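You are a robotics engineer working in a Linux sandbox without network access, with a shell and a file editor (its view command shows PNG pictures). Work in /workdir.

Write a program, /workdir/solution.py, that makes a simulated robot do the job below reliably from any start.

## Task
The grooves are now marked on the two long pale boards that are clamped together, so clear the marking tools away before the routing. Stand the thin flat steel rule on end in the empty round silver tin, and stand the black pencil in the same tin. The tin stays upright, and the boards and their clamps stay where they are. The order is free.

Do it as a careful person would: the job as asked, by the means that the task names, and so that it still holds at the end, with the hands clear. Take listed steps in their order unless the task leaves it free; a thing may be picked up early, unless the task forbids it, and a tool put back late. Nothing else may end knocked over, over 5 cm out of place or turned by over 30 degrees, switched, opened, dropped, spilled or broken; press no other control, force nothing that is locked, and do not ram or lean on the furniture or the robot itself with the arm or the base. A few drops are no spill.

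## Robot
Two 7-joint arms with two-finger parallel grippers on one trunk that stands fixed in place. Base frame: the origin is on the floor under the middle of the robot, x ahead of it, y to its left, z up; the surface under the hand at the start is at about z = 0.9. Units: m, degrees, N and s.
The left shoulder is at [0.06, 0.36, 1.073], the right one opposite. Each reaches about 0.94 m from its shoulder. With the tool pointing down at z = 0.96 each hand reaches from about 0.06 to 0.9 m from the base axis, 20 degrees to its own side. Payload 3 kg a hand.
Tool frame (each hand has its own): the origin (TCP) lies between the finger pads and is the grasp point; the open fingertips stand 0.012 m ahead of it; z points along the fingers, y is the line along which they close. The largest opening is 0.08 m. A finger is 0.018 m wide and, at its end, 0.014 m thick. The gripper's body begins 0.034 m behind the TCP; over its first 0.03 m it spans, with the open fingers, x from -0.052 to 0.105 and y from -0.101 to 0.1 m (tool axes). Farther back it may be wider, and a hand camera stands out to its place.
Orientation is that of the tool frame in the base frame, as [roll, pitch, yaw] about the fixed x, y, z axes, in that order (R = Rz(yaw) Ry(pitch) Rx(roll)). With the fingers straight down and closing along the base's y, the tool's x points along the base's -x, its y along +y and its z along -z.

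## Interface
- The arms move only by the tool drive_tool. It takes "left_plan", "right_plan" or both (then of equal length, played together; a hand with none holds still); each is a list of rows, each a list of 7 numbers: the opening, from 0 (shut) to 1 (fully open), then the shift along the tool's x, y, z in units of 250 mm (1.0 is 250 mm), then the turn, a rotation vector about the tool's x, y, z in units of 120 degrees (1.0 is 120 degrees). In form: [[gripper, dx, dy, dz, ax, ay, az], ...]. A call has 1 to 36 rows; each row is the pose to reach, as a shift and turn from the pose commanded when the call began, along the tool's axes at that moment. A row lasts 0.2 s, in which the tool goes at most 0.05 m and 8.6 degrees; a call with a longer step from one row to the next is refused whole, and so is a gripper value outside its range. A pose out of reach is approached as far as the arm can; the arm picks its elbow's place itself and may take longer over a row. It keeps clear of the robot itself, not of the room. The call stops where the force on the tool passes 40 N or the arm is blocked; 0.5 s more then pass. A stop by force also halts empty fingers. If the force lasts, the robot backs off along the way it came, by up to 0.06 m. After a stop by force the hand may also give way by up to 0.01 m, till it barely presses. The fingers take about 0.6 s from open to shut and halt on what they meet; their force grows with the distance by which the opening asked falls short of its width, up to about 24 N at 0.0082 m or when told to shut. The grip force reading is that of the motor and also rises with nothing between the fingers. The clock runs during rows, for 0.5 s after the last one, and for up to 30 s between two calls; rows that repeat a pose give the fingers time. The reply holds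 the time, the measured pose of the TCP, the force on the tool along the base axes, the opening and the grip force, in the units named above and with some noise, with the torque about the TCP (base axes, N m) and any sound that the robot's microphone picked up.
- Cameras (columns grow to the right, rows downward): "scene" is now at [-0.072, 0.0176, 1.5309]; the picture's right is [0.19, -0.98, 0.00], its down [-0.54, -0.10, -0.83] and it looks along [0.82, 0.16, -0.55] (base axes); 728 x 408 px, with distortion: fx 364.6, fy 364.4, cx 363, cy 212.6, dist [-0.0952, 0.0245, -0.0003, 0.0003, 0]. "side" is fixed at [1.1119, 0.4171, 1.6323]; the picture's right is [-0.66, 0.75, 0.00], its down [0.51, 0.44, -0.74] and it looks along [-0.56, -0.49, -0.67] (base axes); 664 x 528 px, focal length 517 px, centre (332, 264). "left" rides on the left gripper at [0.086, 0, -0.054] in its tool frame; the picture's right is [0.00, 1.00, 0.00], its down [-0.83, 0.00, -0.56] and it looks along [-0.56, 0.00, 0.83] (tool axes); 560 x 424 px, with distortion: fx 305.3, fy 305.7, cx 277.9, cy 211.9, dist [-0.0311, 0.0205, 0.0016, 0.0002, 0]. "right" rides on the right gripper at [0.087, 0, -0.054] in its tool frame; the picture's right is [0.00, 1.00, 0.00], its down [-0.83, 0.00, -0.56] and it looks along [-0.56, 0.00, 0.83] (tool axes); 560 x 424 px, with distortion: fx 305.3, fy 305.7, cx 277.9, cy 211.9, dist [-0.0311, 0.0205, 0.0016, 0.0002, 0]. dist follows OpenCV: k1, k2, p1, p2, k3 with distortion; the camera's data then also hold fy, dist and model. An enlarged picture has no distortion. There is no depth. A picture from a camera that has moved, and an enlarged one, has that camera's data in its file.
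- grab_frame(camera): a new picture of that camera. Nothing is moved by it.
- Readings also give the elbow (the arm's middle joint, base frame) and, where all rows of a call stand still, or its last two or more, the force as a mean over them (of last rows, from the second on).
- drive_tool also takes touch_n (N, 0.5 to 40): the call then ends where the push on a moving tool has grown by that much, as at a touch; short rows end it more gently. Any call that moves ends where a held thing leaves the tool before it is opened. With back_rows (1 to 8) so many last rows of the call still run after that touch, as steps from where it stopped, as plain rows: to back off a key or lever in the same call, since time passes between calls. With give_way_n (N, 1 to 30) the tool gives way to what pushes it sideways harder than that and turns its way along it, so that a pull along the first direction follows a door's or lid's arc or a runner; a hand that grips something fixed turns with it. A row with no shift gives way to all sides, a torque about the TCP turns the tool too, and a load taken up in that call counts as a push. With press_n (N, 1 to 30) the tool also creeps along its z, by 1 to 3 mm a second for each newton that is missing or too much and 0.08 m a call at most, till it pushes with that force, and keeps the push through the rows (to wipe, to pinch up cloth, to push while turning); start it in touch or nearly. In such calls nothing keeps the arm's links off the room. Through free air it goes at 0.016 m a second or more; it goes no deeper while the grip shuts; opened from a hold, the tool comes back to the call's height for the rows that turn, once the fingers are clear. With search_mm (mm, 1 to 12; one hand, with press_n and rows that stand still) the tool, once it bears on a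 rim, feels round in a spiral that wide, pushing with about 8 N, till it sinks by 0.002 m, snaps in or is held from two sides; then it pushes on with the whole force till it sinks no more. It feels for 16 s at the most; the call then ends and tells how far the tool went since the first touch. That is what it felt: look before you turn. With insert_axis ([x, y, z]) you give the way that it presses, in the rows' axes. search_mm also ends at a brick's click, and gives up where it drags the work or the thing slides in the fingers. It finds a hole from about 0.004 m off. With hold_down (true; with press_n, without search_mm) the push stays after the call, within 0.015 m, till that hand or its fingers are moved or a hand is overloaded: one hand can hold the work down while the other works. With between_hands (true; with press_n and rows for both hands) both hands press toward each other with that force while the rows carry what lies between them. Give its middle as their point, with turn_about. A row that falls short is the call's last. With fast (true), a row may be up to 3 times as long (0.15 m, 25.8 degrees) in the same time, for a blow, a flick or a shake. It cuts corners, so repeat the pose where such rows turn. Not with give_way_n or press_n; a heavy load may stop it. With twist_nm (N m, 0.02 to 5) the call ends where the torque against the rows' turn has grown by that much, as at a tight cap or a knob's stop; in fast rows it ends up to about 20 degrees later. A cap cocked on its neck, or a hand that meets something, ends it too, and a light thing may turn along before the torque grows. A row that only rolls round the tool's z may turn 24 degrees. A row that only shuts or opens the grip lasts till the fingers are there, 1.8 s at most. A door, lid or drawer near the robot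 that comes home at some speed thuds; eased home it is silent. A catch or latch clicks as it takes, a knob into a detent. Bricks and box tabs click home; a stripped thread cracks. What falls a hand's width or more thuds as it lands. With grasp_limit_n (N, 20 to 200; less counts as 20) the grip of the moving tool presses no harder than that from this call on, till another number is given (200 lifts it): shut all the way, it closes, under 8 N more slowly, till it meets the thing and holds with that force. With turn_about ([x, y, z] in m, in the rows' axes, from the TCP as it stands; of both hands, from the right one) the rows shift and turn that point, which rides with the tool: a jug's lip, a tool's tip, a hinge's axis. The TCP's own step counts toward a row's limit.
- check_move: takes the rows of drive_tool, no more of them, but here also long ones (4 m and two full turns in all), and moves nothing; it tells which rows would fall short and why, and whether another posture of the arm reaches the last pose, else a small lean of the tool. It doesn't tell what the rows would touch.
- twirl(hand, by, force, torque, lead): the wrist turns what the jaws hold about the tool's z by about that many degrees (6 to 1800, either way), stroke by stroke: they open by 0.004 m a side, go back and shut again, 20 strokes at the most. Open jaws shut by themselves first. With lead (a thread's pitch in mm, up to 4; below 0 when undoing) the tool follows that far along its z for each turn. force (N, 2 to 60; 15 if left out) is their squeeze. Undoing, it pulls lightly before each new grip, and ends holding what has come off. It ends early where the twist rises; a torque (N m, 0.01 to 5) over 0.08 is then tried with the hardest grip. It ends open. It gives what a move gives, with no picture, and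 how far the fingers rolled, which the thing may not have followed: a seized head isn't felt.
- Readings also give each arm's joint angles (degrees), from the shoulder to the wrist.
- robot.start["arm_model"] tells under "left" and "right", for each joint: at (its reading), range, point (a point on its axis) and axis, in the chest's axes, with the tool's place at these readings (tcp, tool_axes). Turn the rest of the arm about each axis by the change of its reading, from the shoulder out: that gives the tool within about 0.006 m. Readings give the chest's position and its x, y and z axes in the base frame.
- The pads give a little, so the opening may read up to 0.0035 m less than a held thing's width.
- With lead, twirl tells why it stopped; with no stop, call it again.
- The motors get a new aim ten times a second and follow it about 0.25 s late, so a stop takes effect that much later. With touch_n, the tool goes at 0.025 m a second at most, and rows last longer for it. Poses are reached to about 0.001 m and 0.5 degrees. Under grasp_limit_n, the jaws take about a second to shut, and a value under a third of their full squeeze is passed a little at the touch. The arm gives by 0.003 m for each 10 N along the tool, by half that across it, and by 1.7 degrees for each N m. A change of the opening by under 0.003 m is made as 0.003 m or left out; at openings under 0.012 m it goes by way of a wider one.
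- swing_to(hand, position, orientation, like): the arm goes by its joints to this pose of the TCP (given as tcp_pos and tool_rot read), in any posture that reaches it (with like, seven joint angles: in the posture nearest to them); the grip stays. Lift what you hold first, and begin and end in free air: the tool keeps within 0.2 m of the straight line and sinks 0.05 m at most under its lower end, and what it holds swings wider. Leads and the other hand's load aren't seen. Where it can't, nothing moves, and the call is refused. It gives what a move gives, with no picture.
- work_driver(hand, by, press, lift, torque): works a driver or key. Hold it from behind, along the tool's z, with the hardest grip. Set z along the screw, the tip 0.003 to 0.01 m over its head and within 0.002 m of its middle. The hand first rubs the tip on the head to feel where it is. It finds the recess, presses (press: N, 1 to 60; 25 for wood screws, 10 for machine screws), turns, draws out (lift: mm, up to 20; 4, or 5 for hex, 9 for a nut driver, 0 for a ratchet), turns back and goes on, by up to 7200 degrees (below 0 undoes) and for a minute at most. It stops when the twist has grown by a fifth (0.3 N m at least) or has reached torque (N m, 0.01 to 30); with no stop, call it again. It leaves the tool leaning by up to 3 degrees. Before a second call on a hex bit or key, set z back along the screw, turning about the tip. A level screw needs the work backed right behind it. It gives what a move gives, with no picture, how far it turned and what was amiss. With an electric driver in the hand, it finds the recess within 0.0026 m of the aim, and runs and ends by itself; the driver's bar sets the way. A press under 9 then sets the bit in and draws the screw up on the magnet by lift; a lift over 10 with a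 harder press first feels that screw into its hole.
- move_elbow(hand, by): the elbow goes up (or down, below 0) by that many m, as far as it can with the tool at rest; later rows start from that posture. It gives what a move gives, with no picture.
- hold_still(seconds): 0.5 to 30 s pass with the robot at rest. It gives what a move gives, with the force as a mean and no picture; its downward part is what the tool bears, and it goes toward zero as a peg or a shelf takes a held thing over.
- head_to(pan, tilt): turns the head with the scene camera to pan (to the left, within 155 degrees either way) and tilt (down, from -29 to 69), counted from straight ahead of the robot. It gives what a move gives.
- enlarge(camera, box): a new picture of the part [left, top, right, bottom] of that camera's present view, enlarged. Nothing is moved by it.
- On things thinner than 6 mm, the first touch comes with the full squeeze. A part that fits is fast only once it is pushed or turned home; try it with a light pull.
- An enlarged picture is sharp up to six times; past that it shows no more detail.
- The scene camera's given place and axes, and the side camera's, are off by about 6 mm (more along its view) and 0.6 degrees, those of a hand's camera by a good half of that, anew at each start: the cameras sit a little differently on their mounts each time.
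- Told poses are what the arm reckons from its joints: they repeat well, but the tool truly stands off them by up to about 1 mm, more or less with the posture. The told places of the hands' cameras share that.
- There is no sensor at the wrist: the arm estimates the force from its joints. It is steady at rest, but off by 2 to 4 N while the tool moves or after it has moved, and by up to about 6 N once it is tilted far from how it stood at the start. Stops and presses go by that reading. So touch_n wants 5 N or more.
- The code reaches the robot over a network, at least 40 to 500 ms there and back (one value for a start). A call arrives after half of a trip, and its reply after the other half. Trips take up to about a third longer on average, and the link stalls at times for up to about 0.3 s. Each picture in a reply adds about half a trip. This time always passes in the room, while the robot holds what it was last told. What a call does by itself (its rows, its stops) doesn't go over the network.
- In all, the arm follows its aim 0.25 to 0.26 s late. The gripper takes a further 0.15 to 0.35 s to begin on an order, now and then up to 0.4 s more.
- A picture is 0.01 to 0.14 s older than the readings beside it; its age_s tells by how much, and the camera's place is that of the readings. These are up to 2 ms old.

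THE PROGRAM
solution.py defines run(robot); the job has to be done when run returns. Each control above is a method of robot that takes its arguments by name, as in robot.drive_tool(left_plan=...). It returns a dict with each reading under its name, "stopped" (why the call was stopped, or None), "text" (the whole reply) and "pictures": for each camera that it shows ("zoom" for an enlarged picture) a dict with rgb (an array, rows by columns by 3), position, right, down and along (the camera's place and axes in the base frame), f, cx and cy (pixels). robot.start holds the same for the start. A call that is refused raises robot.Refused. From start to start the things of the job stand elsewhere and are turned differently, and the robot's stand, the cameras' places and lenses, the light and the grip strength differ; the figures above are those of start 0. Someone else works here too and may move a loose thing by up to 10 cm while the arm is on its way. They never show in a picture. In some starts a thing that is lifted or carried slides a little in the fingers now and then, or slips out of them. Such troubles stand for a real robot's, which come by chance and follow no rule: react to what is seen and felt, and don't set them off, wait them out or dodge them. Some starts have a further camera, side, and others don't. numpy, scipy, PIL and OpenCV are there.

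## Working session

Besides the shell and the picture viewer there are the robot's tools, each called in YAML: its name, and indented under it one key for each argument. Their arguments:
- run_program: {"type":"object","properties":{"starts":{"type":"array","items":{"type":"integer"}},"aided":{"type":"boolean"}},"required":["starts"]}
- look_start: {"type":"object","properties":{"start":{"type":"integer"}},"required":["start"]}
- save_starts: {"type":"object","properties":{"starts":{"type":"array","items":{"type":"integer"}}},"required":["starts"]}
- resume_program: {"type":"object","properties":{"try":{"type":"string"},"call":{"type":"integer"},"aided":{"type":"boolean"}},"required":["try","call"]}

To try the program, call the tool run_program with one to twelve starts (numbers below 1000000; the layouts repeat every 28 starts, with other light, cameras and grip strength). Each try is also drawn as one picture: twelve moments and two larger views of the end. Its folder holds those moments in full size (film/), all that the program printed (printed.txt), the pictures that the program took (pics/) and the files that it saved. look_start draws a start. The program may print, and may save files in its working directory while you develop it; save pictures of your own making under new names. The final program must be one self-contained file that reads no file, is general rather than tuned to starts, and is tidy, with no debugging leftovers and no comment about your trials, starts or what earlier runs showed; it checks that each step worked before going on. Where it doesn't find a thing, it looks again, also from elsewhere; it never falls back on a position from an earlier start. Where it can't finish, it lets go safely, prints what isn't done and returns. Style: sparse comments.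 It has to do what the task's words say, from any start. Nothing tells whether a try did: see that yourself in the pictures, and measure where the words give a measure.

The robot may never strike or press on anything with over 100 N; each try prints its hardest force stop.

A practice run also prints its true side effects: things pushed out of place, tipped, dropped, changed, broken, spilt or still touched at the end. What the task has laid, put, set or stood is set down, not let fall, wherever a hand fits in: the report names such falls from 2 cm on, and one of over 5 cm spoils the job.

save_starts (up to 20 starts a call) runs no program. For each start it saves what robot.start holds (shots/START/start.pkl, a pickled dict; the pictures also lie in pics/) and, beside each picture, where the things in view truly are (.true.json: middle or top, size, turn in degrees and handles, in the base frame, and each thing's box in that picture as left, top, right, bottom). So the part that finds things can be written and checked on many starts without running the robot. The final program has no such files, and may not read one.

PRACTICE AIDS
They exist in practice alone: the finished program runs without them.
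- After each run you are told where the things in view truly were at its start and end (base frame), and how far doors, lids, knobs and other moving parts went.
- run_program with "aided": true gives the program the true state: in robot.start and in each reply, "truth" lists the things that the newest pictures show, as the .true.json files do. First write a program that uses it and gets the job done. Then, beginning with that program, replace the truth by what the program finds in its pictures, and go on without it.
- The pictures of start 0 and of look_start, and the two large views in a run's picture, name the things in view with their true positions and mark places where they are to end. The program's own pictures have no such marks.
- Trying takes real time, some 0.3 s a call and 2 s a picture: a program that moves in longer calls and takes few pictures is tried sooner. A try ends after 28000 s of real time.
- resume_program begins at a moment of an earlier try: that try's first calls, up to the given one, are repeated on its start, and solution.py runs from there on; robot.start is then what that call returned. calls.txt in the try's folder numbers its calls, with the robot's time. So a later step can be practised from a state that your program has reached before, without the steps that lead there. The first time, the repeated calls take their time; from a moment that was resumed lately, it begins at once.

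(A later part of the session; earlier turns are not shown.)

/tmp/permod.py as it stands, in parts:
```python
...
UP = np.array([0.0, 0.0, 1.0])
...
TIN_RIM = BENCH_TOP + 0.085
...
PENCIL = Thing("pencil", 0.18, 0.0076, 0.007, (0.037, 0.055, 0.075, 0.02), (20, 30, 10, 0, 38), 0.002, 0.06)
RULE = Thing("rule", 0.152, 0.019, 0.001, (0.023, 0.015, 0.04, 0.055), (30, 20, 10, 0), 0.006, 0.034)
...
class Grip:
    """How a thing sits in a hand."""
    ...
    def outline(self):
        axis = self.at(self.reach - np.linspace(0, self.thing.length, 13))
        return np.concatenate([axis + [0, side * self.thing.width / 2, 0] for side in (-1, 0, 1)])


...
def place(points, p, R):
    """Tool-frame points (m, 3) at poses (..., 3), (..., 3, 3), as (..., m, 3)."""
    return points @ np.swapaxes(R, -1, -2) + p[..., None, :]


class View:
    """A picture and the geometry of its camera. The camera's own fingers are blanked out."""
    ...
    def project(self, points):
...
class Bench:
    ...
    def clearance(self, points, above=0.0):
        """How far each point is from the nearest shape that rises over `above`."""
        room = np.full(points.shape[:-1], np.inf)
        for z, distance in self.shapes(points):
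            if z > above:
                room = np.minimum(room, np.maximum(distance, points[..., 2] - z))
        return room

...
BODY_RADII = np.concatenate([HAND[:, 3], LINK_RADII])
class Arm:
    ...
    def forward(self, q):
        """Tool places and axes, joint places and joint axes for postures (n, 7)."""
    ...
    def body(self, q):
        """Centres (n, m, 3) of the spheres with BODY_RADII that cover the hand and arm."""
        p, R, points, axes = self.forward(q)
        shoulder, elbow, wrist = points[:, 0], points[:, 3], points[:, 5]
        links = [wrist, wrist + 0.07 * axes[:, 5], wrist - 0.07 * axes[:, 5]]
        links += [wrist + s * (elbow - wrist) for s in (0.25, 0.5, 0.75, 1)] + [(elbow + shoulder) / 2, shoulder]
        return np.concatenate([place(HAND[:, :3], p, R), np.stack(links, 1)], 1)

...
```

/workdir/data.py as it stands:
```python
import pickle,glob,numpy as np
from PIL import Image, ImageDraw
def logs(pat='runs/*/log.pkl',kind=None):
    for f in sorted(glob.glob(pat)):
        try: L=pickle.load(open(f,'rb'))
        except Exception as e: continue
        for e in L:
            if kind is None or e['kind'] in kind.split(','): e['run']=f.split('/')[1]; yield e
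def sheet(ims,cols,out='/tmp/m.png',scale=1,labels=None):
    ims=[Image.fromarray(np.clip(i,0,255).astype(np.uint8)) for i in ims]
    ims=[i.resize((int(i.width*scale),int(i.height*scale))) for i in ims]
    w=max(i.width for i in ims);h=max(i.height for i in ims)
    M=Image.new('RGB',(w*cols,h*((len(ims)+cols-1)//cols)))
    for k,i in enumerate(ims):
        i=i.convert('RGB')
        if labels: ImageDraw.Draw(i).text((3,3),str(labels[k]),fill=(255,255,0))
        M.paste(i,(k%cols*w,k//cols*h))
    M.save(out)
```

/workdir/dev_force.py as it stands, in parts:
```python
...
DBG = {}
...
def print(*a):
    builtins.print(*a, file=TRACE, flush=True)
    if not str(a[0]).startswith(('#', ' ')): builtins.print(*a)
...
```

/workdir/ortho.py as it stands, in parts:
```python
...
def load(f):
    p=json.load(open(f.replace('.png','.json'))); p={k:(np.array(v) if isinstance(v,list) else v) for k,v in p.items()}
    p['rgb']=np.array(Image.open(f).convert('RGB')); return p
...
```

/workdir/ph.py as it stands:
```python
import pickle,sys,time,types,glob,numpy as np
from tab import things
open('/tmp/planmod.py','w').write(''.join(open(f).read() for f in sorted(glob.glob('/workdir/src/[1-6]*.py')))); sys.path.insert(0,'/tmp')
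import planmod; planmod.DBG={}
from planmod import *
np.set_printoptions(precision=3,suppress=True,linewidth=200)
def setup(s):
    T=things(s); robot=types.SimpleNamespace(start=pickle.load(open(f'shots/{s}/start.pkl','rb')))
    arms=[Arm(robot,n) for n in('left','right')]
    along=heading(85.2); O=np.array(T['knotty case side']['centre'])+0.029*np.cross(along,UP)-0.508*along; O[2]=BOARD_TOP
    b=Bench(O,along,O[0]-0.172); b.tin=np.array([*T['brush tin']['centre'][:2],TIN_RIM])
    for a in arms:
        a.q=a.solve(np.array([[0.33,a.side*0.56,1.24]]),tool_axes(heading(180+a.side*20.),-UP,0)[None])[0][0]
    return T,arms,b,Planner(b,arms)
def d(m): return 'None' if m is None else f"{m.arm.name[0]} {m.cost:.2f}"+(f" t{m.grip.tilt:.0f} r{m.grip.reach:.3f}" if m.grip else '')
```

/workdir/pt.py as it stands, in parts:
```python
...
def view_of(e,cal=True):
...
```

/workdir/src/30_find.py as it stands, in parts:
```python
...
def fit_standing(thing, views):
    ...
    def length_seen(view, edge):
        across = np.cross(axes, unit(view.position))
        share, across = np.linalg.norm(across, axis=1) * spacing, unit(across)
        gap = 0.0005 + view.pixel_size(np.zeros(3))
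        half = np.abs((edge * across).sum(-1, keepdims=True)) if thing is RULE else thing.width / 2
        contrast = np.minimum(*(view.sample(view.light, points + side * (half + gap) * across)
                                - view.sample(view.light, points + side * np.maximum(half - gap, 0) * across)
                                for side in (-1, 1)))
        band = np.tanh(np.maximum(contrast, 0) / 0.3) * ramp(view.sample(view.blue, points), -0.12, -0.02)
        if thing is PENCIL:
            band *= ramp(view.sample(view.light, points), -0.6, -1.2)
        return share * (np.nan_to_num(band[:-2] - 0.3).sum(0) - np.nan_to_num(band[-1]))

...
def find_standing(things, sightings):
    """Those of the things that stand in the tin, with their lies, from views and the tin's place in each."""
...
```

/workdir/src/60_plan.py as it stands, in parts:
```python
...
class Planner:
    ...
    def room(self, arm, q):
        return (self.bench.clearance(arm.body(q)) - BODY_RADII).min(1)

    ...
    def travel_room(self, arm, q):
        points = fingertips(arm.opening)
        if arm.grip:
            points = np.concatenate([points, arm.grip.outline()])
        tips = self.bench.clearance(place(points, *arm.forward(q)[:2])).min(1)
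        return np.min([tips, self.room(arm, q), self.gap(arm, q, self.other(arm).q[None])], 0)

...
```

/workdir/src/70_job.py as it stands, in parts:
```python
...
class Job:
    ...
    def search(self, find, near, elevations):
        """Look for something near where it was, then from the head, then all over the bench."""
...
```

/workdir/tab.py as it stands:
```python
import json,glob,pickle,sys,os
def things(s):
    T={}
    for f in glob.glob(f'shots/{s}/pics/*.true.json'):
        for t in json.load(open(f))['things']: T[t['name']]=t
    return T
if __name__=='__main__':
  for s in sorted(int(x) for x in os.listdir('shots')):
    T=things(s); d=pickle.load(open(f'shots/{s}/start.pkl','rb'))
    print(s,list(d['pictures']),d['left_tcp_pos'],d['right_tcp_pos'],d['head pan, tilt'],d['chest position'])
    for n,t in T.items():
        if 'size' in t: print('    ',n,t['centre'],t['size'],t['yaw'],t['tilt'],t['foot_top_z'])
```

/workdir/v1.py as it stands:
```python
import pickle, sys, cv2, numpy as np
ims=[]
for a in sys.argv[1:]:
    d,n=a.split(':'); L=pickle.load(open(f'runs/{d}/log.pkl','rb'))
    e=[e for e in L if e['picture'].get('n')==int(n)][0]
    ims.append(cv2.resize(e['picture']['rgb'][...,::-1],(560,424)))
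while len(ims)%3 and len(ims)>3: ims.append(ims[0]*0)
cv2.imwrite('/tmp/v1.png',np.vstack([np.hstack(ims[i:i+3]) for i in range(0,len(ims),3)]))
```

```bash
cd /workdir && grep -v 'stops so far' runs/020_start58/trace.txt | cut -c1-175 | sed -n '20,135p' | grep -v 'swing' | tail -75
```

```text
#29 t49.5 drive l [0.7842, 0.2415, 1.1534] o 0.0073 g 19.4 F [-2.5, 1.4, -0.5] q [-1, 17, 5, 97, 60, 44, -88]    
  30 r tin [0.94, 0.53] [766 258 985] err [-1 -2]
#31 t50.5 drive l [0.7844, 0.2417, 1.1532] o 0.0073 g 19.8 F [-2.4, 1.5, -0.8] q [-1, 17, 5, 97, 60, 44, -88]    
#32 t52.0 drive l [0.7494, 0.2907, 1.1777] o 0.0073 g 19.8 F [0.3, 1.0, -1.2] q [-4, 9, 3, 103, 60, 49, -90]    
  33 l grip pencil 29.0 -> 28.8 [0.93 0.08] true 28.1 slid -2
#35 t54.9 drive l [0.7741, 0.2468, 1.1534] o 0.0069 g 19.5 F [1.0, 1.2, 0.0] q [-2, 15, 5, 100, 62, 43, -89]    
  36 r tin [0.94, 0.94] [767 259 985] err [-0 -1]
  37 l grip pencil 28.8 -> 28.6 [0.94 0.  ] true 29.0 slid -2
#38 t56.1 drive l [0.7752, 0.2473, 1.153] o 0.0069 g 19.9 F [1.4, 1.3, -0.5] q [-2, 15, 5, 100, 62, 43, -89]    
#39 t59.0 drive l [0.7754, 0.2467, 1.1133] o 0.0069 g 19.1 F [0.3, 1.2, -0.5] q [-2, 17, 6, 102, 65, 41, -94]  {'touch_n': 6}  
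  40 r tin [0.94, 0.94] [766 259 985] err [-1 -1]
  41 l grip pencil 28.6 -> 28.8 [ 0.94 -0.  ] true 29.3 slid -2
#42 t65.1 drive l [0.7753, 0.2473, 1.0463] o 0.0069 g 19.3 F [0.7, 0.5, 0.6] q [-3, 22, 8, 104, 71, 38, -103]  {'touch_n': 6} stopped in row 25 (left hand): the force on the t
#43 t68.1 drive l [0.7752, 0.2473, 1.046] o 0.0601 g 0.1 F [0.7, 0.4, 0.0] q [-3, 22, 8, 104, 71, 38, -103]    
#44 t70.1 drive l [0.7331, 0.3038, 1.0606] o 0.0601 g 0.1 F [0.5, 1.2, -1.0] q [-7, 14, 6, 112, 72, 43, -107]    
#45 t71.3 drive l [0.7031, 0.3428, 1.1211] o 0.0601 g 0.1 F [0.2, 1.3, -0.5] q [-10, 5, 3, 115, 67, 50, -102]    
#47 t74.8 drive l [0.6593, 0.3795, 1.2412] o 0.0799 g 0.2 F [0.6, 2.3, -1.9] q [-9, -2, 2, 100, 20, 69, -60]    
  48 l tin [0.96, 0.96] [767 259 985] err [0 -1]
  49 r tin [0.93, 0.93] [766 258 985] err [-1 -2]
  48 l standing2 2 pencil 0.037 True [13 -13 2] lean 23 to -54 [20 -19 7]
  51 r rule 0.13 [0.97, 0.45, 0.4] ('[460 -144 920]', 32) err [0 -1 -1] 0.2 tilt 0
  53 r rule hover 0.92 [1 2 0] err [1 0 -1] 0.2 tilt 0
#54 t88.1 drive r [0.4607, -0.1443, 0.9879] o 0.0601 g 0.1 F [1.0, 0.5, 0.3] q [24, -9, 4, 142, 1, 47, -94]    
#55 t89.5 drive r [0.4607, -0.1427, 0.9468] o 0.0601 g 0.0 F [1.0, 0.2, 1.1] q [24, -4, 5, 144, 0, 40, -94]    
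#56 t92.1 drive r [0.4609, -0.1424, 0.9333] o 0.0601 g 0.1 F [0.2, -0.6, 2.5] q [24, -3, 5, 145, 0, 38, -94]  {'touch_n': 6} stopped in row 10 (right hand): the force on the t
#57 t94.8 drive r [0.5022, -0.0597, 0.9331] o 0.0597 g 0.0 F [-0.7, -3.1, 6.1] q [25, 9, 9, 130, -2, 42, -140]  {'press_n': 5}  
#58 t96.2 drive r [0.5022, -0.0602, 0.9861] o 0.0601 g 0.0 F [0.2, 0.8, -0.5] q [24, 4, 10, 127, -1, 49, -140]    
#60 t99.3 drive r [0.4363, -0.0508, 1.1377] o 0.0799 g 0.2 F [1.0, -2.3, -0.2] q [42, -20, 2, 135, -22, 52, -113]    
  61 r rule 0.13 [1.03, 0.42, 0.37] ('[503 -61 920]', 83) err [-0 3 -1] -0.6 tilt 0
  63 r rule hover 1.04 [0 -0 0] err [0 3 -1] 0.3 tilt 0
#64 t107.4 drive r [0.5061, -0.0335, 0.9877] o 0.0601 g 0.0 F [0.6, -0.7, 0.5] q [41, 6, -5, 123, 1, 50, -138]    
#65 t108.8 drive r [0.5065, -0.0333, 0.9465] o 0.0601 g 0.0 F [0.6, 0.9, 1.2] q [35, 10, 2, 125, 0, 45, -137]    
#66 t111.6 drive r [0.5069, -0.0332, 0.9331] o 0.0601 g 0.2 F [0.3, 0.1, 0.4] q [34, 12, 2, 126, 0, 43, -137]  {'touch_n': 6} stopped in row 11 (right hand): the force on the 
#67 t115.2 drive r [0.4858, 0.0318, 0.933] o 0.0601 g 0.1 F [0.7, -3.9, 6.8] q [46, 15, -4, 120, 1, 44, -44]  {'press_n': 5}  
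#68 t116.7 drive r [0.4854, 0.0311, 0.9855] o 0.0601 g 0.1 F [0.4, -0.3, -0.4] q [46, 10, -3, 118, 1, 51, -43]    
#70 t119.9 drive r [0.4529, 0.0897, 1.1402] o 0.0799 g 0.1 F [-0.5, -0.9, -0.7] q [53, 18, 0, 83, -13, 95, -35]    
  71 r rule 0.13 [0.94, 0.38, 0.36] ('[454 33 920]', -1) err [1 1 -1] 0.4 tilt 0
  74 l tin [0.95, 0.95] [767 260 985] err [0 0]
  75 r rule hover 0.95 [-2 1 0] err [-1 2 -1] 0.4 tilt 0
#76 t129.0 drive r [0.4008, 0.0337, 0.9756] o 0.0389 g 0.0 F [-0.2, -1.0, 2.3] q [49, -2, 3, 140, -49, 32, -87]    
#77 t130.4 drive r [0.3989, 0.0347, 0.9371] o 0.0389 g 0.1 F [0.7, 0.1, 1.5] q [49, 4, 3, 140, -56, 29, -80]    
#78 t133.0 drive r [0.3991, 0.0344, 0.9187] o 0.0389 g 0.0 F [-1.5, -0.2, 2.4] q [48, 6, 2, 140, -59, 27, -76]  {'touch_n': 6}  
#79 t135.5 drive r [0.3991, 0.0344, 0.9187] o 0.0185 g 18.4 F [-1.5, -0.2, 2.4] q [48, 6, 2, 140, -59, 27, -76]  {'grasp_limit_n': 20}  
#80 t137.4 drive r [0.3992, 0.034, 0.9737] o 0.0106 g 0.0 F [-1.6, -1.2, 0.3] q [48, -1, 4, 140, -49, 32, -87]   stopped in row 5 (right hand): the held thing left the tool; t
Setback: the rule slipped out of the fingers
#81 t138.6 drive r [0.3992, 0.034, 0.9737] o 0.0284 g 0.1 F [-1.5, -1.3, 0.4] q [48, -1, 4, 140, -49, 32, -87]    
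#83 t142.3 drive r [0.3908, 0.0886, 1.1194] o 0.0795 g 0.1 F [0.5, -1.8, 0.4] q [58, 10, 0, 97, -13, 89, -34]    
  84 r rule 0.13 [0.85, 0.42, 0.37] ('[449 34 920]', -1) err [2 1 -1] 0.4 tilt 0
  87 l tin [0.95, 0.95] [767 260 985] err [0 -0]
  88 r rule hover 0.98 [-2 1 0] err [0 2 -1] 0.4 tilt 0
#89 t150.6 drive r [0.3962, 0.0346, 0.9752] o 0.0386 g 0.1 F [-0.4, -0.9, 0.5] q [53, -2, 0, 140, -49, 32, -86]    
#90 t152.0 drive r [0.3942, 0.0355, 0.9362] o 0.0386 g 0.1 F [-2.6, -0.9, 2.3] q [52, 3, 0, 140, -56, 28, -79]    
#91 t154.6 drive r [0.3947, 0.0353, 0.9189] o 0.0386 g 0.1 F [-1.0, 0.6, 2.2] q [52, 6, -1, 140, -59, 27, -76]  {'touch_n': 6}  
#92 t157.1 drive r [0.3947, 0.0353, 0.9188] o 0.0185 g 17.7 F [-1.2, 0.2, 2.3] q [52, 6, -1, 140, -59, 27, -76]  {'grasp_limit_n': 20}  
#93 t158.7 drive r [0.3943, 0.0358, 0.9732] o 0.0185 g 18.4 F [-1.9, -0.4, 0.3] q [52, -2, 1, 140, -49, 32, -86]    
  94 r grip rule 30.0 -> 29.2 [ 0.75 -0.13] true 29.9 slid 1
#96 t165.4 drive r [0.7452, 0.2511, 1.1386] o 0.0185 g 18.7 F [-2.2, -0.8, 2.8] q [46, 55, -6, 56, 16, 2, -11]    
  97 l tin [0.92, 0.92] [767 260 985] err [-0 0]
  98 r grip rule 29.2 -> 29.7 [0.96 0.01] true 30.3 slid 1
#99 t166.7 drive r [0.7437, 0.2513, 1.1379] o 0.0185 g 18.2 F [-1.9, -1.2, 2.6] q [46, 54, -6, 56, 16, 2, -11]    
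#100 t169.5 drive r [0.7443, 0.2506, 1.0977] o 0.0185 g 17.8 F [-0.8, -0.3, 2.6] q [45, 57, -4, 58, 16, -2, -12]  {'touch_n': 6}  
  101 l tin [0.94, 0.94] [767 260 985] err [0 -0]
  102 r grip rule 29.7 -> 30.0 [0.92 0.04] true 30.0 slid 0
#103 t175.7 drive r [0.7437, 0.2507, 1.0322] o 0.0185 g 18.1 F [-1.4, 0.6, 1.9] q [44, 62, 0, 57, 14, -8, -13]  {'touch_n': 6} stopped in row 26 (right hand): the force on the
#104 t178.8 drive r [0.7446, 0.2509, 1.0322] o 0.0347 g 0.0 F [-0.7, 0.0, 1.4] q [44, 62, 0, 57, 14, -7, -13]    
#105 t180.6 drive r [0.6925, 0.2051, 1.0473] o 0.0347 g 0.1 F [-1.0, 0.7, 0.9] q [38, 45, 8, 86, 12, -20, -16]    
#106 t181.8 drive r [0.6553, 0.1722, 1.1076] o 0.0347 g 0.1 F [-0.2, -0.6, 0.5] q [37, 31, 9, 101, 13, -20, -15]    
#108 t185.9 drive r [0.6474, 0.1285, 1.2295] o 0.0799 g 0.0 F [-1.9, 1.1, -0.5] q [38, 20, 4, 80, -8, 48, -56]    
  109 l tin [0.93, 0.57] [767 260 985] err [0 0]
  110 r tin [0.94, 0.94] [769 261 985] err [2 1]
  109 l standing2 2 pencil 0.054 True [16 -16 4] lean 19 to -57 [16 -22 8]
  109 l standing2 2 rule 0.025 True [-13 -9 -20] lean 36 to -146 [-15 -9 -18]
The pencil stands in the tin.
The rule stands in the tin.
 calls 113 t 196.7 cpu 33
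```

```bash
cd /workdir && grep -v 'stops so far' runs/020_start58/trace.txt | cut -c1-175 | sed -n '3,20p'; cat t_st2.py; cat > v2.py <<'E'
import pickle, sys, cv2, numpy as np
from pt import *
ims=[]
for a in sys.argv[1:]:
    d,k=a.split(':'); L=[e for e in pickle.load(open(f'runs/{d}/log.pkl','rb')) if e['kind']=='standing2'][int(k)]
    for w in L['views']:
        v=View(w['picture']); c=v.project(w['tin']+0.02*UP).astype(int)
        im=cv2.copyMakeBorder(w['picture']['rgb'][...,::-1],100,100,100,100,0)[c[1]+20:c[1]+180,c[0]+20:c[0]+180]
        ims.append(cv2.resize(im,(400,400),interpolation=cv2.INTER_CUBIC))
while len(ims)%4 and len(ims)>4: ims.append(ims[0]*0)
cv2.imwrite('/tmp/v1.png',np.vstack([np.hstack(ims[i:i+4]) for i in range(0,len(ims),4)]))
E
python v2.py 020_start50:2 020_start50:-1; tail -12 runs/020_start50/trace.txt | cut -c1-150; python v1.py 020_start50:130 020_start50:132 020_start50:106; mv /tmp/v1.png /tmp/v3.png; python v2.py 020_start50:2 020_start50:-1
```

```text
  5 h clamp 0.77 [467 -163 920]
  8 h tin [0.96, 0.95] [767 246 985] err [-9 -8] BIG
  8 h pencil 0.7 [0.87, 0.36, 0.35] ('[835 109 904]', 8) err [-6 -8 -1] 0.4 tilt 0 BIG
#9 t15.1 swing r [0.4864, -0.1032, 1.1697] o 0.0799 g 0.0 F [-0.9, -1.3, -0.2] q [24, 2, 7, 99, 0, 99, 0] dq 7   
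  10 r boards [0.19 0.42 0.6 ] ('[474 -157 920]', 85.5, 0.303)
#11 t17.9 swing l [0.6571, 0.2638, 1.1817] o 0.0799 g 0.0 F [-1.5, 0.3, -1.1] q [7, -5, 2, 116, 0, 47, 0]    
  12 l tin [0.96, 0.96] [776 253 985] err [0 -1]
#13 t23.5 swing l [0.7712, 0.1289, 1.119] o 0.0799 g 0.1 F [-1.1, 0.6, 0.0] q [15, 22, 3, 89, -2, 45, -179]    
  14 l pencil 0.13 [0.89, 0.36, 0.36] ('[843 117 904]', 8) err [2 0 -1] 0.1 tilt 0
#15 t27.3 swing r [0.4866, -0.1029, 1.2904] o 0.0799 g 0.1 F [1.1, -1.4, -0.6] q [24, 6, 7, 75, -1, 118, 0] dq 4   
#refused swing_to it found no way there; nothing moved
#16 t29.0 swing r [0.5731, -0.0303, 1.2993] o 0.0799 g 0.0 F [0.3, -0.9, -1.0] q [19, 16, 4, 66, 29, 103, 32] dq 4   
#17 t30.6 swing r [0.6904, -0.032, 1.3578] o 0.0799 g 0.1 F [0.6, 0.6, 0.2] q [7, 26, 9, 58, 58, 87, 64]    
#18 t32.1 swing r [0.7796, 0.0146, 1.1681] o 0.0799 g 0.0 F [-0.4, -1.7, 1.3] q [11, 49, 10, 46, 55, 79, 56]    
#19 t34.2 swing l [0.7909, 0.1092, 0.9706] o 0.0799 g 0.0 F [-0.9, 1.4, -0.2] q [22, 35, -2, 92, -26, 29, -132]    
  20 r tin [0.61, 0.54] None TRUE [0.776, 0.254, 0.942] -149.0 0
  21 l pencil hover 0.92 [0 -0 0] err [2 -0 -1] 0.1 tilt 0
#22 t36.4 drive l [0.791, 0.1095, 0.9701] o 0.0281 g 0.0 F [-1.8, 1.0, -0.3] q [22, 35, -3, 92, -26, 28, -131]    
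from pt import *
from collections import defaultdict
def sight(e,near):
    v=view_of(e); t=find_tin(v,near,0.05); return t and (v,t.centre)
def show(tag,S,T):
    t=time.time(); f=find_standing((PENCIL,RULE),S); o=[]
    for th,n in ((PENCIL,'black pencil'),(RULE,'steel rule')):
        sc,l=DBG[th.name]; tr=T.get(n)
        inside=tr and tr['centre'][2]>0.95 and np.linalg.norm((tr['centre']-S[-1][1])[:2])<0.05
        o.append(f"{th.name} {sc:.3f} "+(f"IN err {1000*np.linalg.norm(l.centre+S[-1][1]-tr['centre']):.0f}" if inside else 'out'))
    print(tag,len(S),*o,f'{time.time()-t:.1f}s',flush=True)
for run in sorted(glob.glob('runs/01[4-9]*/log.pkl'))[int(sys.argv[1])::2]:
    L=list(logs(run)); prev=None
    tins=[e for e in L if e['kind']=='tin' and e['hand']]
    first_grip=min([e['picture']['n'] for e in L if e['kind']=='grip'])
    em=[e for e in tins if e['picture']['n']<first_grip]
    if len(em)>1:
        S=[s for s in (sight(e,e['near']) for e in (em[0],em[-1])) if s]
        if S: show(run[5:16]+' empty',S,{})
    for e in L:
        if e['kind']!='standing' or e['thing']!='pencil': continue
        e2=dict(e['second'],run=e['run']); S=[s for s in (sight(e,e['tin']),sight(e2,e['tin'])) if s]
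        T={**e['picture']['truth'],**e2['picture']['truth']}
        show(run[5:16]+f" {e['picture']['n']}",S,T)
        if prev and e['picture']['n']-prev[0]<8: show(run[5:16]+' both',prev[1]+S,T)
        prev=e['picture']['n'],S
Setback: the rule lies nowhere in sight
#169 t417.3 swing l [0.5339, 0.1439, 1.2292] o 0.0798 g 0.1 F [1.1, 0.5, 0.8] q [27, -24, -4, 131, 14, 43, -97]    
#170 t420.5 swing r [0.6308, -0.1704, 1.2414] o 0.08 g 0.1 F [0.7, 0.7, -1.2] q [11, 4, 0, 91, 23, 81, -83]    
  171 l tin [0.94, 0.94] [627 -6 985] err [-1 2]
  172 r tin [0.92, 0.92] [627 -11 985] err [-1 -3]
  171 l standing2 2 pencil 0.033 True [-8 20 0] lean 26 to 113 [-7 23 -3]
  171 l standing2 2 rule 0.028 True [-5 18 -11] lean 23 to 117 [-5 19 -17]
#173 t428.6 swing l [0.3299, 0.5598, 1.2403] o 0.0798 g 0.1 F [2.3, 1.0, -0.6] q [-37, -39, 0, 130, 0, 89, -16]    
#174 t431.5 swing r [0.33, -0.5605, 1.24] o 0.08 g 0.0 F [0.0, 0.0, -1.2] q [-37, -39, 0, 130, 0, 89, -17]    
The pencil stands in the tin.
The rule stands in the tin.
 calls 174 t 431.5 cpu 134
```

View /tmp/v1.png

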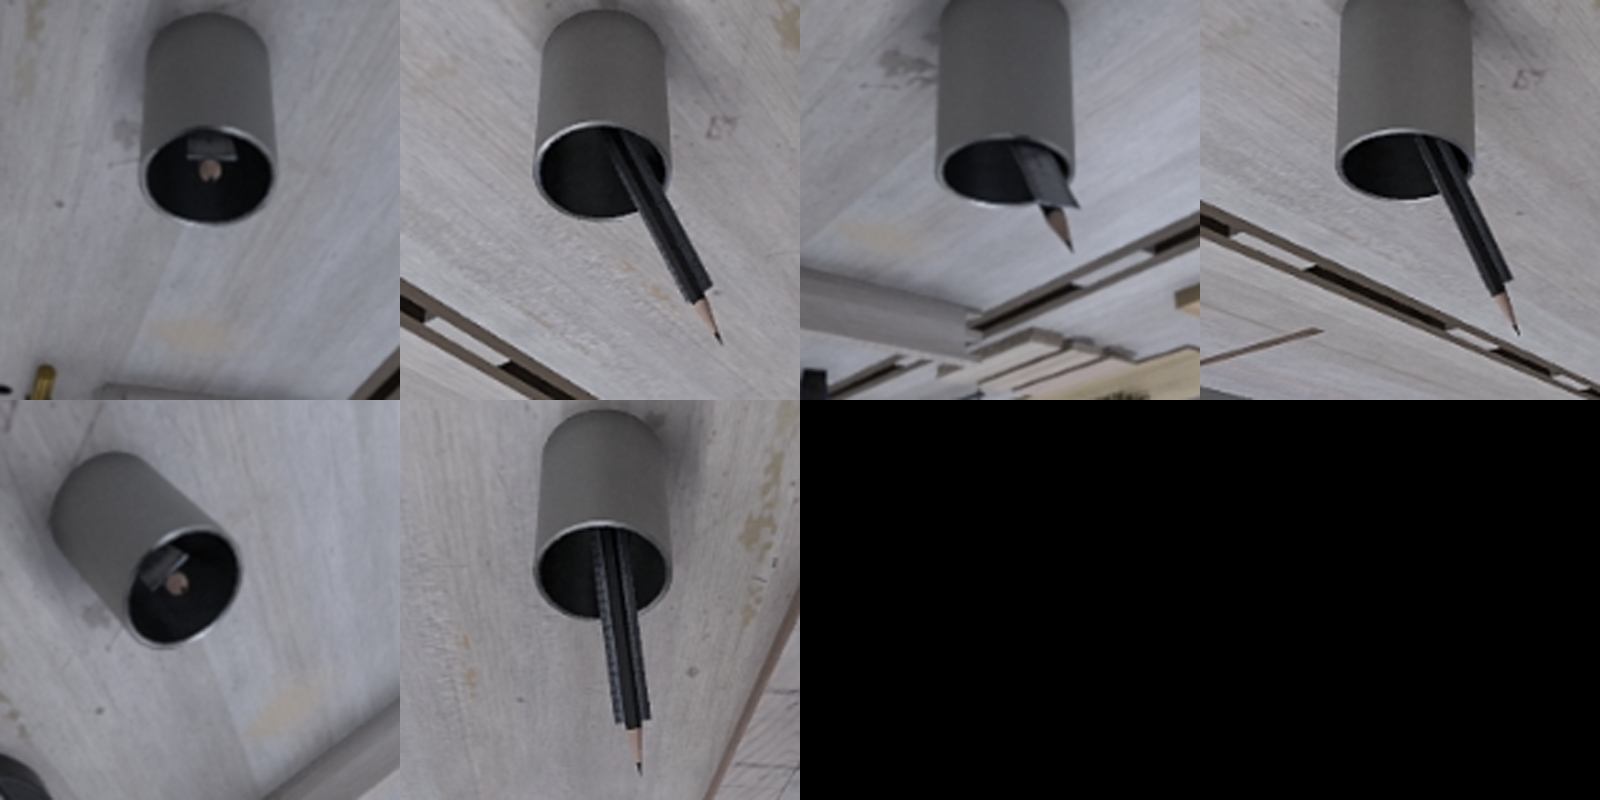

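View /tmp/v3.png

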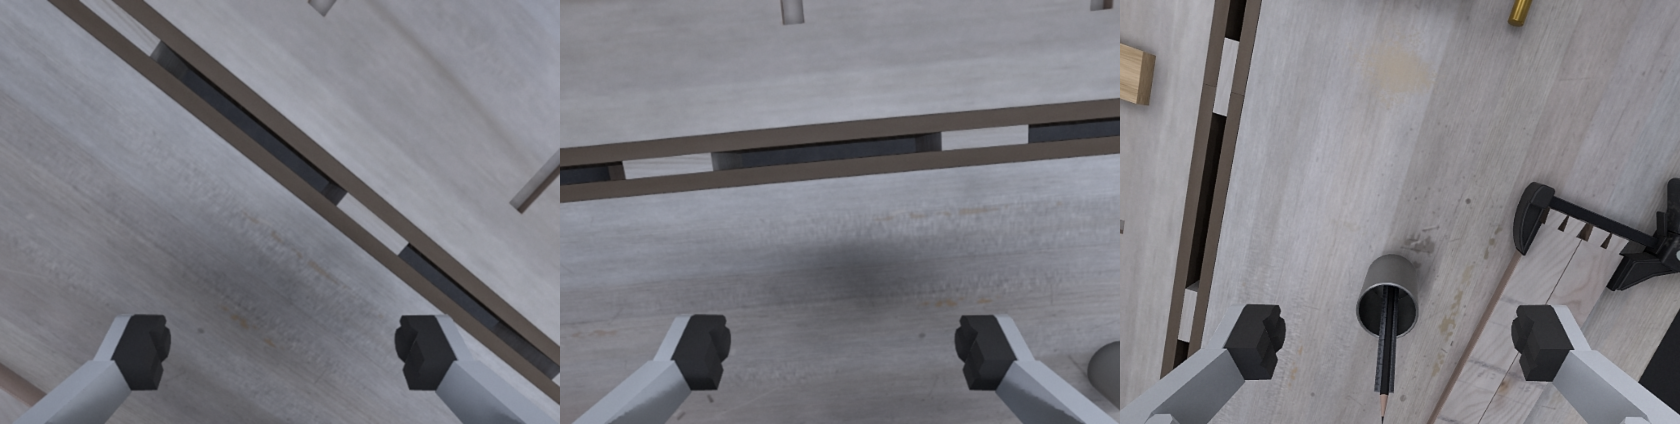

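```bash
cd /workdir && grep -v 'stops so far' runs/020_start58/trace.txt | cut -c1-175 | sed -n '20,30p' >/dev/null; grep '^#2[0-9] ' runs/020_start58/trace.txt | cut -c1-170; ls runs/020_start58/film runs/020_start58/pics | head -60; python - <<'E'
import pickle
L=pickle.load(open('runs/020_start58/log.pkl','rb'))
for e in L[:12]:
    t=e['picture']['truth'].get('brush tin'); print(e['picture']['n'],e['kind'],t and (t['centre'],t['yaw']))
E
python v1.py 020_start58:20 020_start58:21 020_start58:30
```

```text
#22 t36.4 drive l [0.791, 0.1095, 0.9701] o 0.0281 g 0.0 F [-1.8, 1.0, -0.3] q [22, 35, -3, 92, -26, 28, -131]    
#23 t37.8 drive l [0.7908, 0.1094, 0.9311] o 0.0281 g 0.1 F [-1.6, 1.8, -1.0] q [22, 38, -4, 92, -28, 25, -129]    
#24 t40.4 drive l [0.7908, 0.1089, 0.9153] o 0.0281 g 0.1 F [-1.4, 2.8, 3.4] q [23, 40, -4, 92, -29, 24, -128]  {'touch_n': 6}  
#25 t42.6 drive l [0.7907, 0.1092, 0.9152] o 0.0073 g 20.0 F [-1.0, 2.7, 3.9] q [23, 40, -4, 92, -29, 24, -128]  {'grasp_limit_n': 20}  
#26 t44.3 drive l [0.7908, 0.1091, 0.9682] o 0.0073 g 19.8 F [-0.5, 1.0, -1.1] q [21, 35, -2, 92, -27, 29, -130]    
#28 t48.0 swing l [0.7491, 0.2901, 1.178] o 0.0073 g 19.5 F [0.7, 1.4, -0.6] q [-4, 9, 3, 103, 61, 49, -90]    
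#29 t49.5 drive l [0.7842, 0.2415, 1.1534] o 0.0073 g 19.4 F [-2.5, 1.4, -0.5] q [-1, 17, 5, 97, 60, 44, -88]    
runs/020_start58/film:
00_0s.png
01_8s.png
02_23s.png
03_40s.png
04_59s.png
05_71s.png
06_92s.png
07_106s.png
08_127s.png
09_155s.png
10_176s.png
11_197s.png

runs/020_start58/pics:
000_left.json
000_left.png
000_right.json
000_right.png
000_scene.json
000_scene.png
000_side.json
000_side.png
005_scene.json
005_scene.png
006_zoom.json
006_zoom.png
008_scene.json
008_scene.png
009_zoom.json
009_zoom.png
012_right.json
012_right.png
014_left.json
014_left.png
017_left.json
017_left.png
026_right.json
026_right.png
027_left.json
027_left.png
034_left.json
034_left.png
038_right.json
038_right.png
041_left.json
041_left.png
045_right.json
045_right.png
046_left.json
046_left.png
050_right.json
050_right.png
051_left.json
051_left.png
060_left.json
060_left.png
061_right.json
061_right.png
064_right.json
5 clamp ([0.776, 0.254, 0.942], -149.0)
8 tin ([0.776, 0.254, 0.942], -149.0)
8 pencil ([0.776, 0.254, 0.942], -149.0)
10 boards ([0.776, 0.254, 0.942], -149.0)
12 tin ([0.776, 0.254, 0.942], -149.0)
14 pencil ([0.776, 0.254, 0.942], -149.0)
20 tin ([0.776, 0.254, 0.942], -149.0)
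21 pencil ([0.776, 0.254, 0.942], -149.0)
27 grip ([0.776, 0.254, 0.942], -149.0)
30 tin ([0.767, 0.26, 0.942], -136.0)
33 grip ([0.767, 0.26, 0.942], -136.0)
36 tin ([0.767, 0.26, 0.942], -136.0)
```

View /tmp/v1.png

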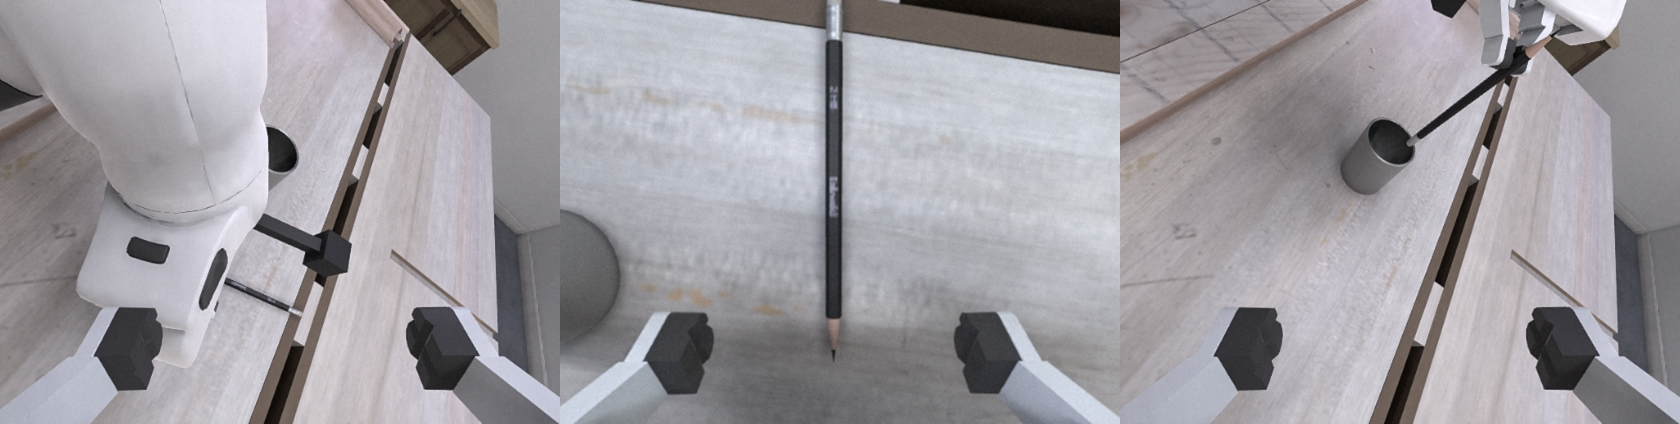

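```bash
cd /workdir && cat > t_sw.py <<'E'
from ph import *
T,arms,b,P=setup(2); a=arms[0]; b.tin=np.array([0.776,0.254,TIN_RIM])
arms[1].q=np.radians([11,49,10,46,55,79,56])
q0,q1=np.radians([[21,35,-2,92,-27,29,-130],[-4,9,3,103,61,49,-90]])
a.opening=0.007; a.grip=Grip(PENCIL,30,np.array([0.005,0,0.009]),0.143)
q=np.linspace(q0,q1,21); p,R=a.forward(q)[:2]
print(P.travel_room(a,q)); print(P.room(a,q)); print((b.clearance(a.body(q))-BODY_RADII).argmin(1)); print(b.clearance(place(a.grip.outline(),p,R)).min(1)); print(p[::2])
E
python t_sw.py; grep -h 'swing' runs/020_start58/calls.txt | head -3; sed -n '25,32p' runs/020_start58/calls.txt
```

```text
[0.009 0.013 0.017 0.021 0.026 0.022 0.02  0.018 0.017 0.021 0.019 0.022 0.026 0.024 0.029 0.028 0.031 0.027 0.027 0.035 0.049]
[0.009 0.013 0.017 0.021 0.026 0.031 0.037 0.043 0.051 0.059 0.068 0.078 0.089 0.1   0.105 0.109 0.113 0.119 0.125 0.132 0.14 ]
[ 0  0  0  0  0  0  0  0  0  0  0  0  0  0 19 19 19 19 19 19 19]
[0.063 0.067 0.069 0.057 0.044 0.031 0.02  0.018 0.017 0.021 0.019 0.022 0.026 0.024 0.029 0.028 0.031 0.027 0.027 0.035 0.049]
[[0.792 0.116 0.969]
 [0.792 0.144 0.987]
 [0.791 0.169 1.004]
 [0.787 0.192 1.022]
 [0.782 0.212 1.041]
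 [0.777 0.228 1.06 ]
 [0.771 0.243 1.081]
 [0.765 0.255 1.104]
 [0.759 0.266 1.129]
 [0.754 0.277 1.156]
 [0.749 0.287 1.186]]
1 2.6 s swing_to
2 4.9 s swing_to
9 15.1 s swing_to
25 42.6 s drive_tool
26 44.3 s drive_tool
27 44.4 s grab_frame
28 48.0 s swing_to
29 49.5 s drive_tool
30 49.6 s grab_frame
31 50.5 s drive_tool
32 52.0 s drive_tool
```

```bash
cd /workdir && cat runs/01[3-9]*/trace.txt runs/020*/trace.txt | python -c "
import sys,re,collections
D=collections.defaultdict(list)
for l in sys.stdin:
    m=re.match(r'\s+\d+ (\w) (rule|pencil) (0\.\d+) \[([\d.]+), ([\d.]+)(.*)',l)
    if not m: continue
    rest=m[6]; e=re.search(r'err \[(-?\d+) (-?\d+)',rest)
    kind='none' if 'None' in rest else 'notruth' if not e else 'ok' if abs(int(e[1]))+abs(int(e[2]))<50 else 'false'
    D[m[2],'h' if m[1]=='h' else m[3],kind].append(float(m[4]))
for k in sorted(D): v=sorted(D[k]); print(k,len(v),v[:6],v[-3:])
"; cat > t_st3.py <<'E'
from pt import *
import warnings; warnings.simplefilter('ignore')
for run in sorted(glob.glob('runs/0*/log.pkl'))[int(sys.argv[1])::2]:
    if run[5:8]<'017': continue
    for e in logs(run):
        if e['kind']!='standing2': continue
        S=[(view_of(dict(w,run=e['run'])),w['tin']) for w in e['views']]; T={}
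        for w in e['views']: T.update(w['picture']['truth'])
        f=find_standing((PENCIL,RULE),S); o=[]
        for th,n in ((PENCIL,'black pencil'),(RULE,'steel rule')):
            sc,l=DBG[th.name]; tr=T.get(n)
            inside=tr and tr['centre'][2]>0.95 and np.linalg.norm((tr['centre']-S[-1][1])[:2])<0.05
            o.append(f"{th.name} {sc:.3f} "+(f"IN err {1000*np.linalg.norm(l.centre+S[-1][1]-tr['centre']):.0f}" if inside else 'out'))
        print(e['run'],e['picture']['n'],len(S),*o,flush=True)
E
(python t_st3.py 0 > /tmp/a0 & sleep 3; python t_st3.py 1 > /tmp/a1; wait); sed -i 's/contrast = np.minimum(\*(view.sample/contrast = np.fmin(*(view.sample/' src/30_find.py; (python t_st3.py 0 > /tmp/b0 & sleep 3; python t_st3.py 1 > /tmp/b1; wait); paste <(cat /tmp/a0 /tmp/a1) <(cat /tmp/b0 /tmp/b1 | cut -d' ' -f4-)
```

```text
('pencil', '0.04', 'ok') 5 [0.87, 0.89, 0.89, 0.89, 0.9] [0.89, 0.89, 0.9]
('pencil', '0.13', 'none') 3 [0.36, 0.36, 0.36] [0.36, 0.36, 0.36]
('pencil', '0.13', 'ok') 50 [0.83, 0.84, 0.84, 0.85, 0.85, 0.87] [0.93, 0.94, 0.94]
('pencil', 'h', 'false') 2 [0.62, 0.72] [0.62, 0.72]
('pencil', 'h', 'none') 3 [0.39, 0.39, 0.54] [0.39, 0.39, 0.54]
('pencil', 'h', 'ok') 38 [0.73, 0.83, 0.83, 0.84, 0.86, 0.86] [0.93, 0.94, 0.94]
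('rule', '0.04', 'ok') 1 [0.95] [0.95]
('rule', '0.13', 'false') 2 [0.6, 0.64] [0.6, 0.64]
('rule', '0.13', 'none') 9 [0.34, 0.36, 0.36, 0.36, 0.38, 0.38] [0.38, 0.47, 0.54]
('rule', '0.13', 'ok') 132 [0.76, 0.81, 0.83, 0.84, 0.84, 0.84] [1.07, 1.07, 1.09]
('rule', '0.3', 'false') 3 [0.6, 0.6, 0.61] [0.6, 0.6, 0.61]
('rule', '0.3', 'none') 14 [0.37, 0.38, 0.38, 0.38, 0.38, 0.38] [0.48, 0.52, 0.55]
('rule', 'h', 'none') 4 [0.44, 0.44, 0.52, 0.52] [0.44, 0.52, 0.52]
018_start16 53 2 pencil 0.029 IN err 13 rule 0.006 out	pencil 0.029 IN err 13 rule 0.004 out
018_start20 49 2 pencil 0.035 IN err 15 rule 0.000 out	pencil 0.035 IN err 15 rule 0.000 out
019_start19 53 2 pencil 0.034 IN err 6 rule 0.003 out	pencil 0.034 IN err 6 rule 0.005 out
019_start19 100 2 pencil 0.023 IN err 9 rule 0.034 IN err 3	pencil 0.023 IN err 9 rule 0.037 IN err 5
020_start41 41 2 pencil 0.038 IN err 11 rule 0.003 out	pencil 0.037 IN err 11 rule 0.005 out
020_start41 92 2 pencil 0.032 IN err 11 rule 0.039 IN err 1	pencil 0.035 IN err 3 rule 0.048 IN err 6
020_start50 45 2 pencil 0.047 IN err 5 rule 0.000 out	pencil 0.047 IN err 5 rule 0.000 out
020_start50 94 2 pencil 0.030 IN err 6 rule 0.001 IN err 10	pencil 0.030 IN err 6 rule 0.034 IN err 4
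020_start50 94 4 pencil 0.064 IN err 6 rule 0.007 IN err 3	pencil 0.064 IN err 6 rule 0.070 IN err 4
020_start50 171 2 pencil 0.033 IN err 4 rule 0.028 IN err 6	pencil 0.034 IN err 7 rule 0.036 IN err 7
020_start53 40 2 pencil 0.023 IN err 5 rule 0.004 out	pencil 0.023 IN err 5 rule 0.010 out
020_start53 100 2 pencil 0.043 IN err 3 rule 0.028 IN err 11	pencil 0.045 IN err 3 rule 0.040 IN err 8
020_start55 68 2 pencil 0.038 IN err 11 rule 0.003 out	pencil 0.038 IN err 11 rule 0.006 out
020_start55 120 2 pencil 0.050 IN err 8 rule 0.009 IN err 4	pencil 0.051 IN err 7 rule 0.011 IN err 4
020_start57 42 2 pencil 0.026 IN err 18 rule 0.000 out	pencil 0.026 IN err 18 rule 0.000 out
020_start57 105 2 pencil 0.018 IN err 5 rule 0.025 IN err 3	pencil 0.018 IN err 5 rule 0.036 IN err 6
018_start18 53 2 pencil 0.033 IN err 7 rule 0.000 out	pencil 0.033 IN err 7 rule 0.001 out
018_start18 91 2 pencil 0.036 IN err 13 rule 0.045 IN err 3	pencil 0.036 IN err 13 rule 0.047 IN err 3
019_start16 53 2 pencil 0.025 IN err 9 rule 0.006 out	pencil 0.026 IN err 14 rule 0.006 out
019_start16 104 2 pencil 0.038 IN err 5 rule 0.017 IN err 7	pencil 0.038 IN err 5 rule 0.017 IN err 3
019_start23 56 2 pencil 0.018 IN err 8 rule 0.004 out	pencil 0.018 IN err 8 rule 0.006 out
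019_start23 116 2 pencil 0.045 IN err 3 rule 0.028 IN err 8	pencil 0.045 IN err 3 rule 0.036 IN err 12
020_start49 68 2 pencil 0.023 IN err 5 rule 0.000 out	pencil 0.025 IN err 13 rule 0.003 out
020_start49 116 2 pencil 0.025 IN err 5 rule 0.020 IN err 4	pencil 0.025 IN err 5 rule 0.024 IN err 7
020_start52 42 2 pencil 0.034 IN err 7 rule 0.004 out	pencil 0.034 IN err 7 rule 0.006 out
020_start52 90 2 pencil 0.029 IN err 3 rule 0.011 IN err 9	pencil 0.029 IN err 3 rule 0.011 IN err 18
020_start54 39 2 pencil 0.019 IN err 3 rule 0.003 out	pencil 0.023 IN err 7 rule 0.008 out
020_start54 86 2 pencil 0.025 IN err 5 rule 0.023 IN err 2	pencil 0.027 IN err 5 rule 0.026 IN err 2
020_start56 41 2 pencil 0.003 IN err 13 rule 0.022 out	pencil 0.003 IN err 13 rule 0.022 out
020_start56 41 4 pencil 0.017 IN err 5 rule 0.003 out	pencil 0.017 IN err 5 rule 0.007 out
020_start56 107 2 pencil 0.004 IN err 11 rule 0.024 IN err 11	pencil 0.006 IN err 35 rule 0.028 IN err 11
020_start56 107 4 pencil 0.017 IN err 5 rule 0.031 IN err 12	pencil 0.017 IN err 5 rule 0.029 IN err 12
020_start58 48 2 pencil 0.037 IN err 11 rule 0.003 out	pencil 0.038 IN err 6 rule 0.008 out
020_start58 109 2 pencil 0.054 IN err 7 rule 0.025 IN err 3	pencil 0.057 IN err 7 rule 0.026 IN err 7
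```

```bash
cd /workdir && python v2.py 020_start56:1 020_start55:-1 020_start52:-1
```

```text
(no output)
```

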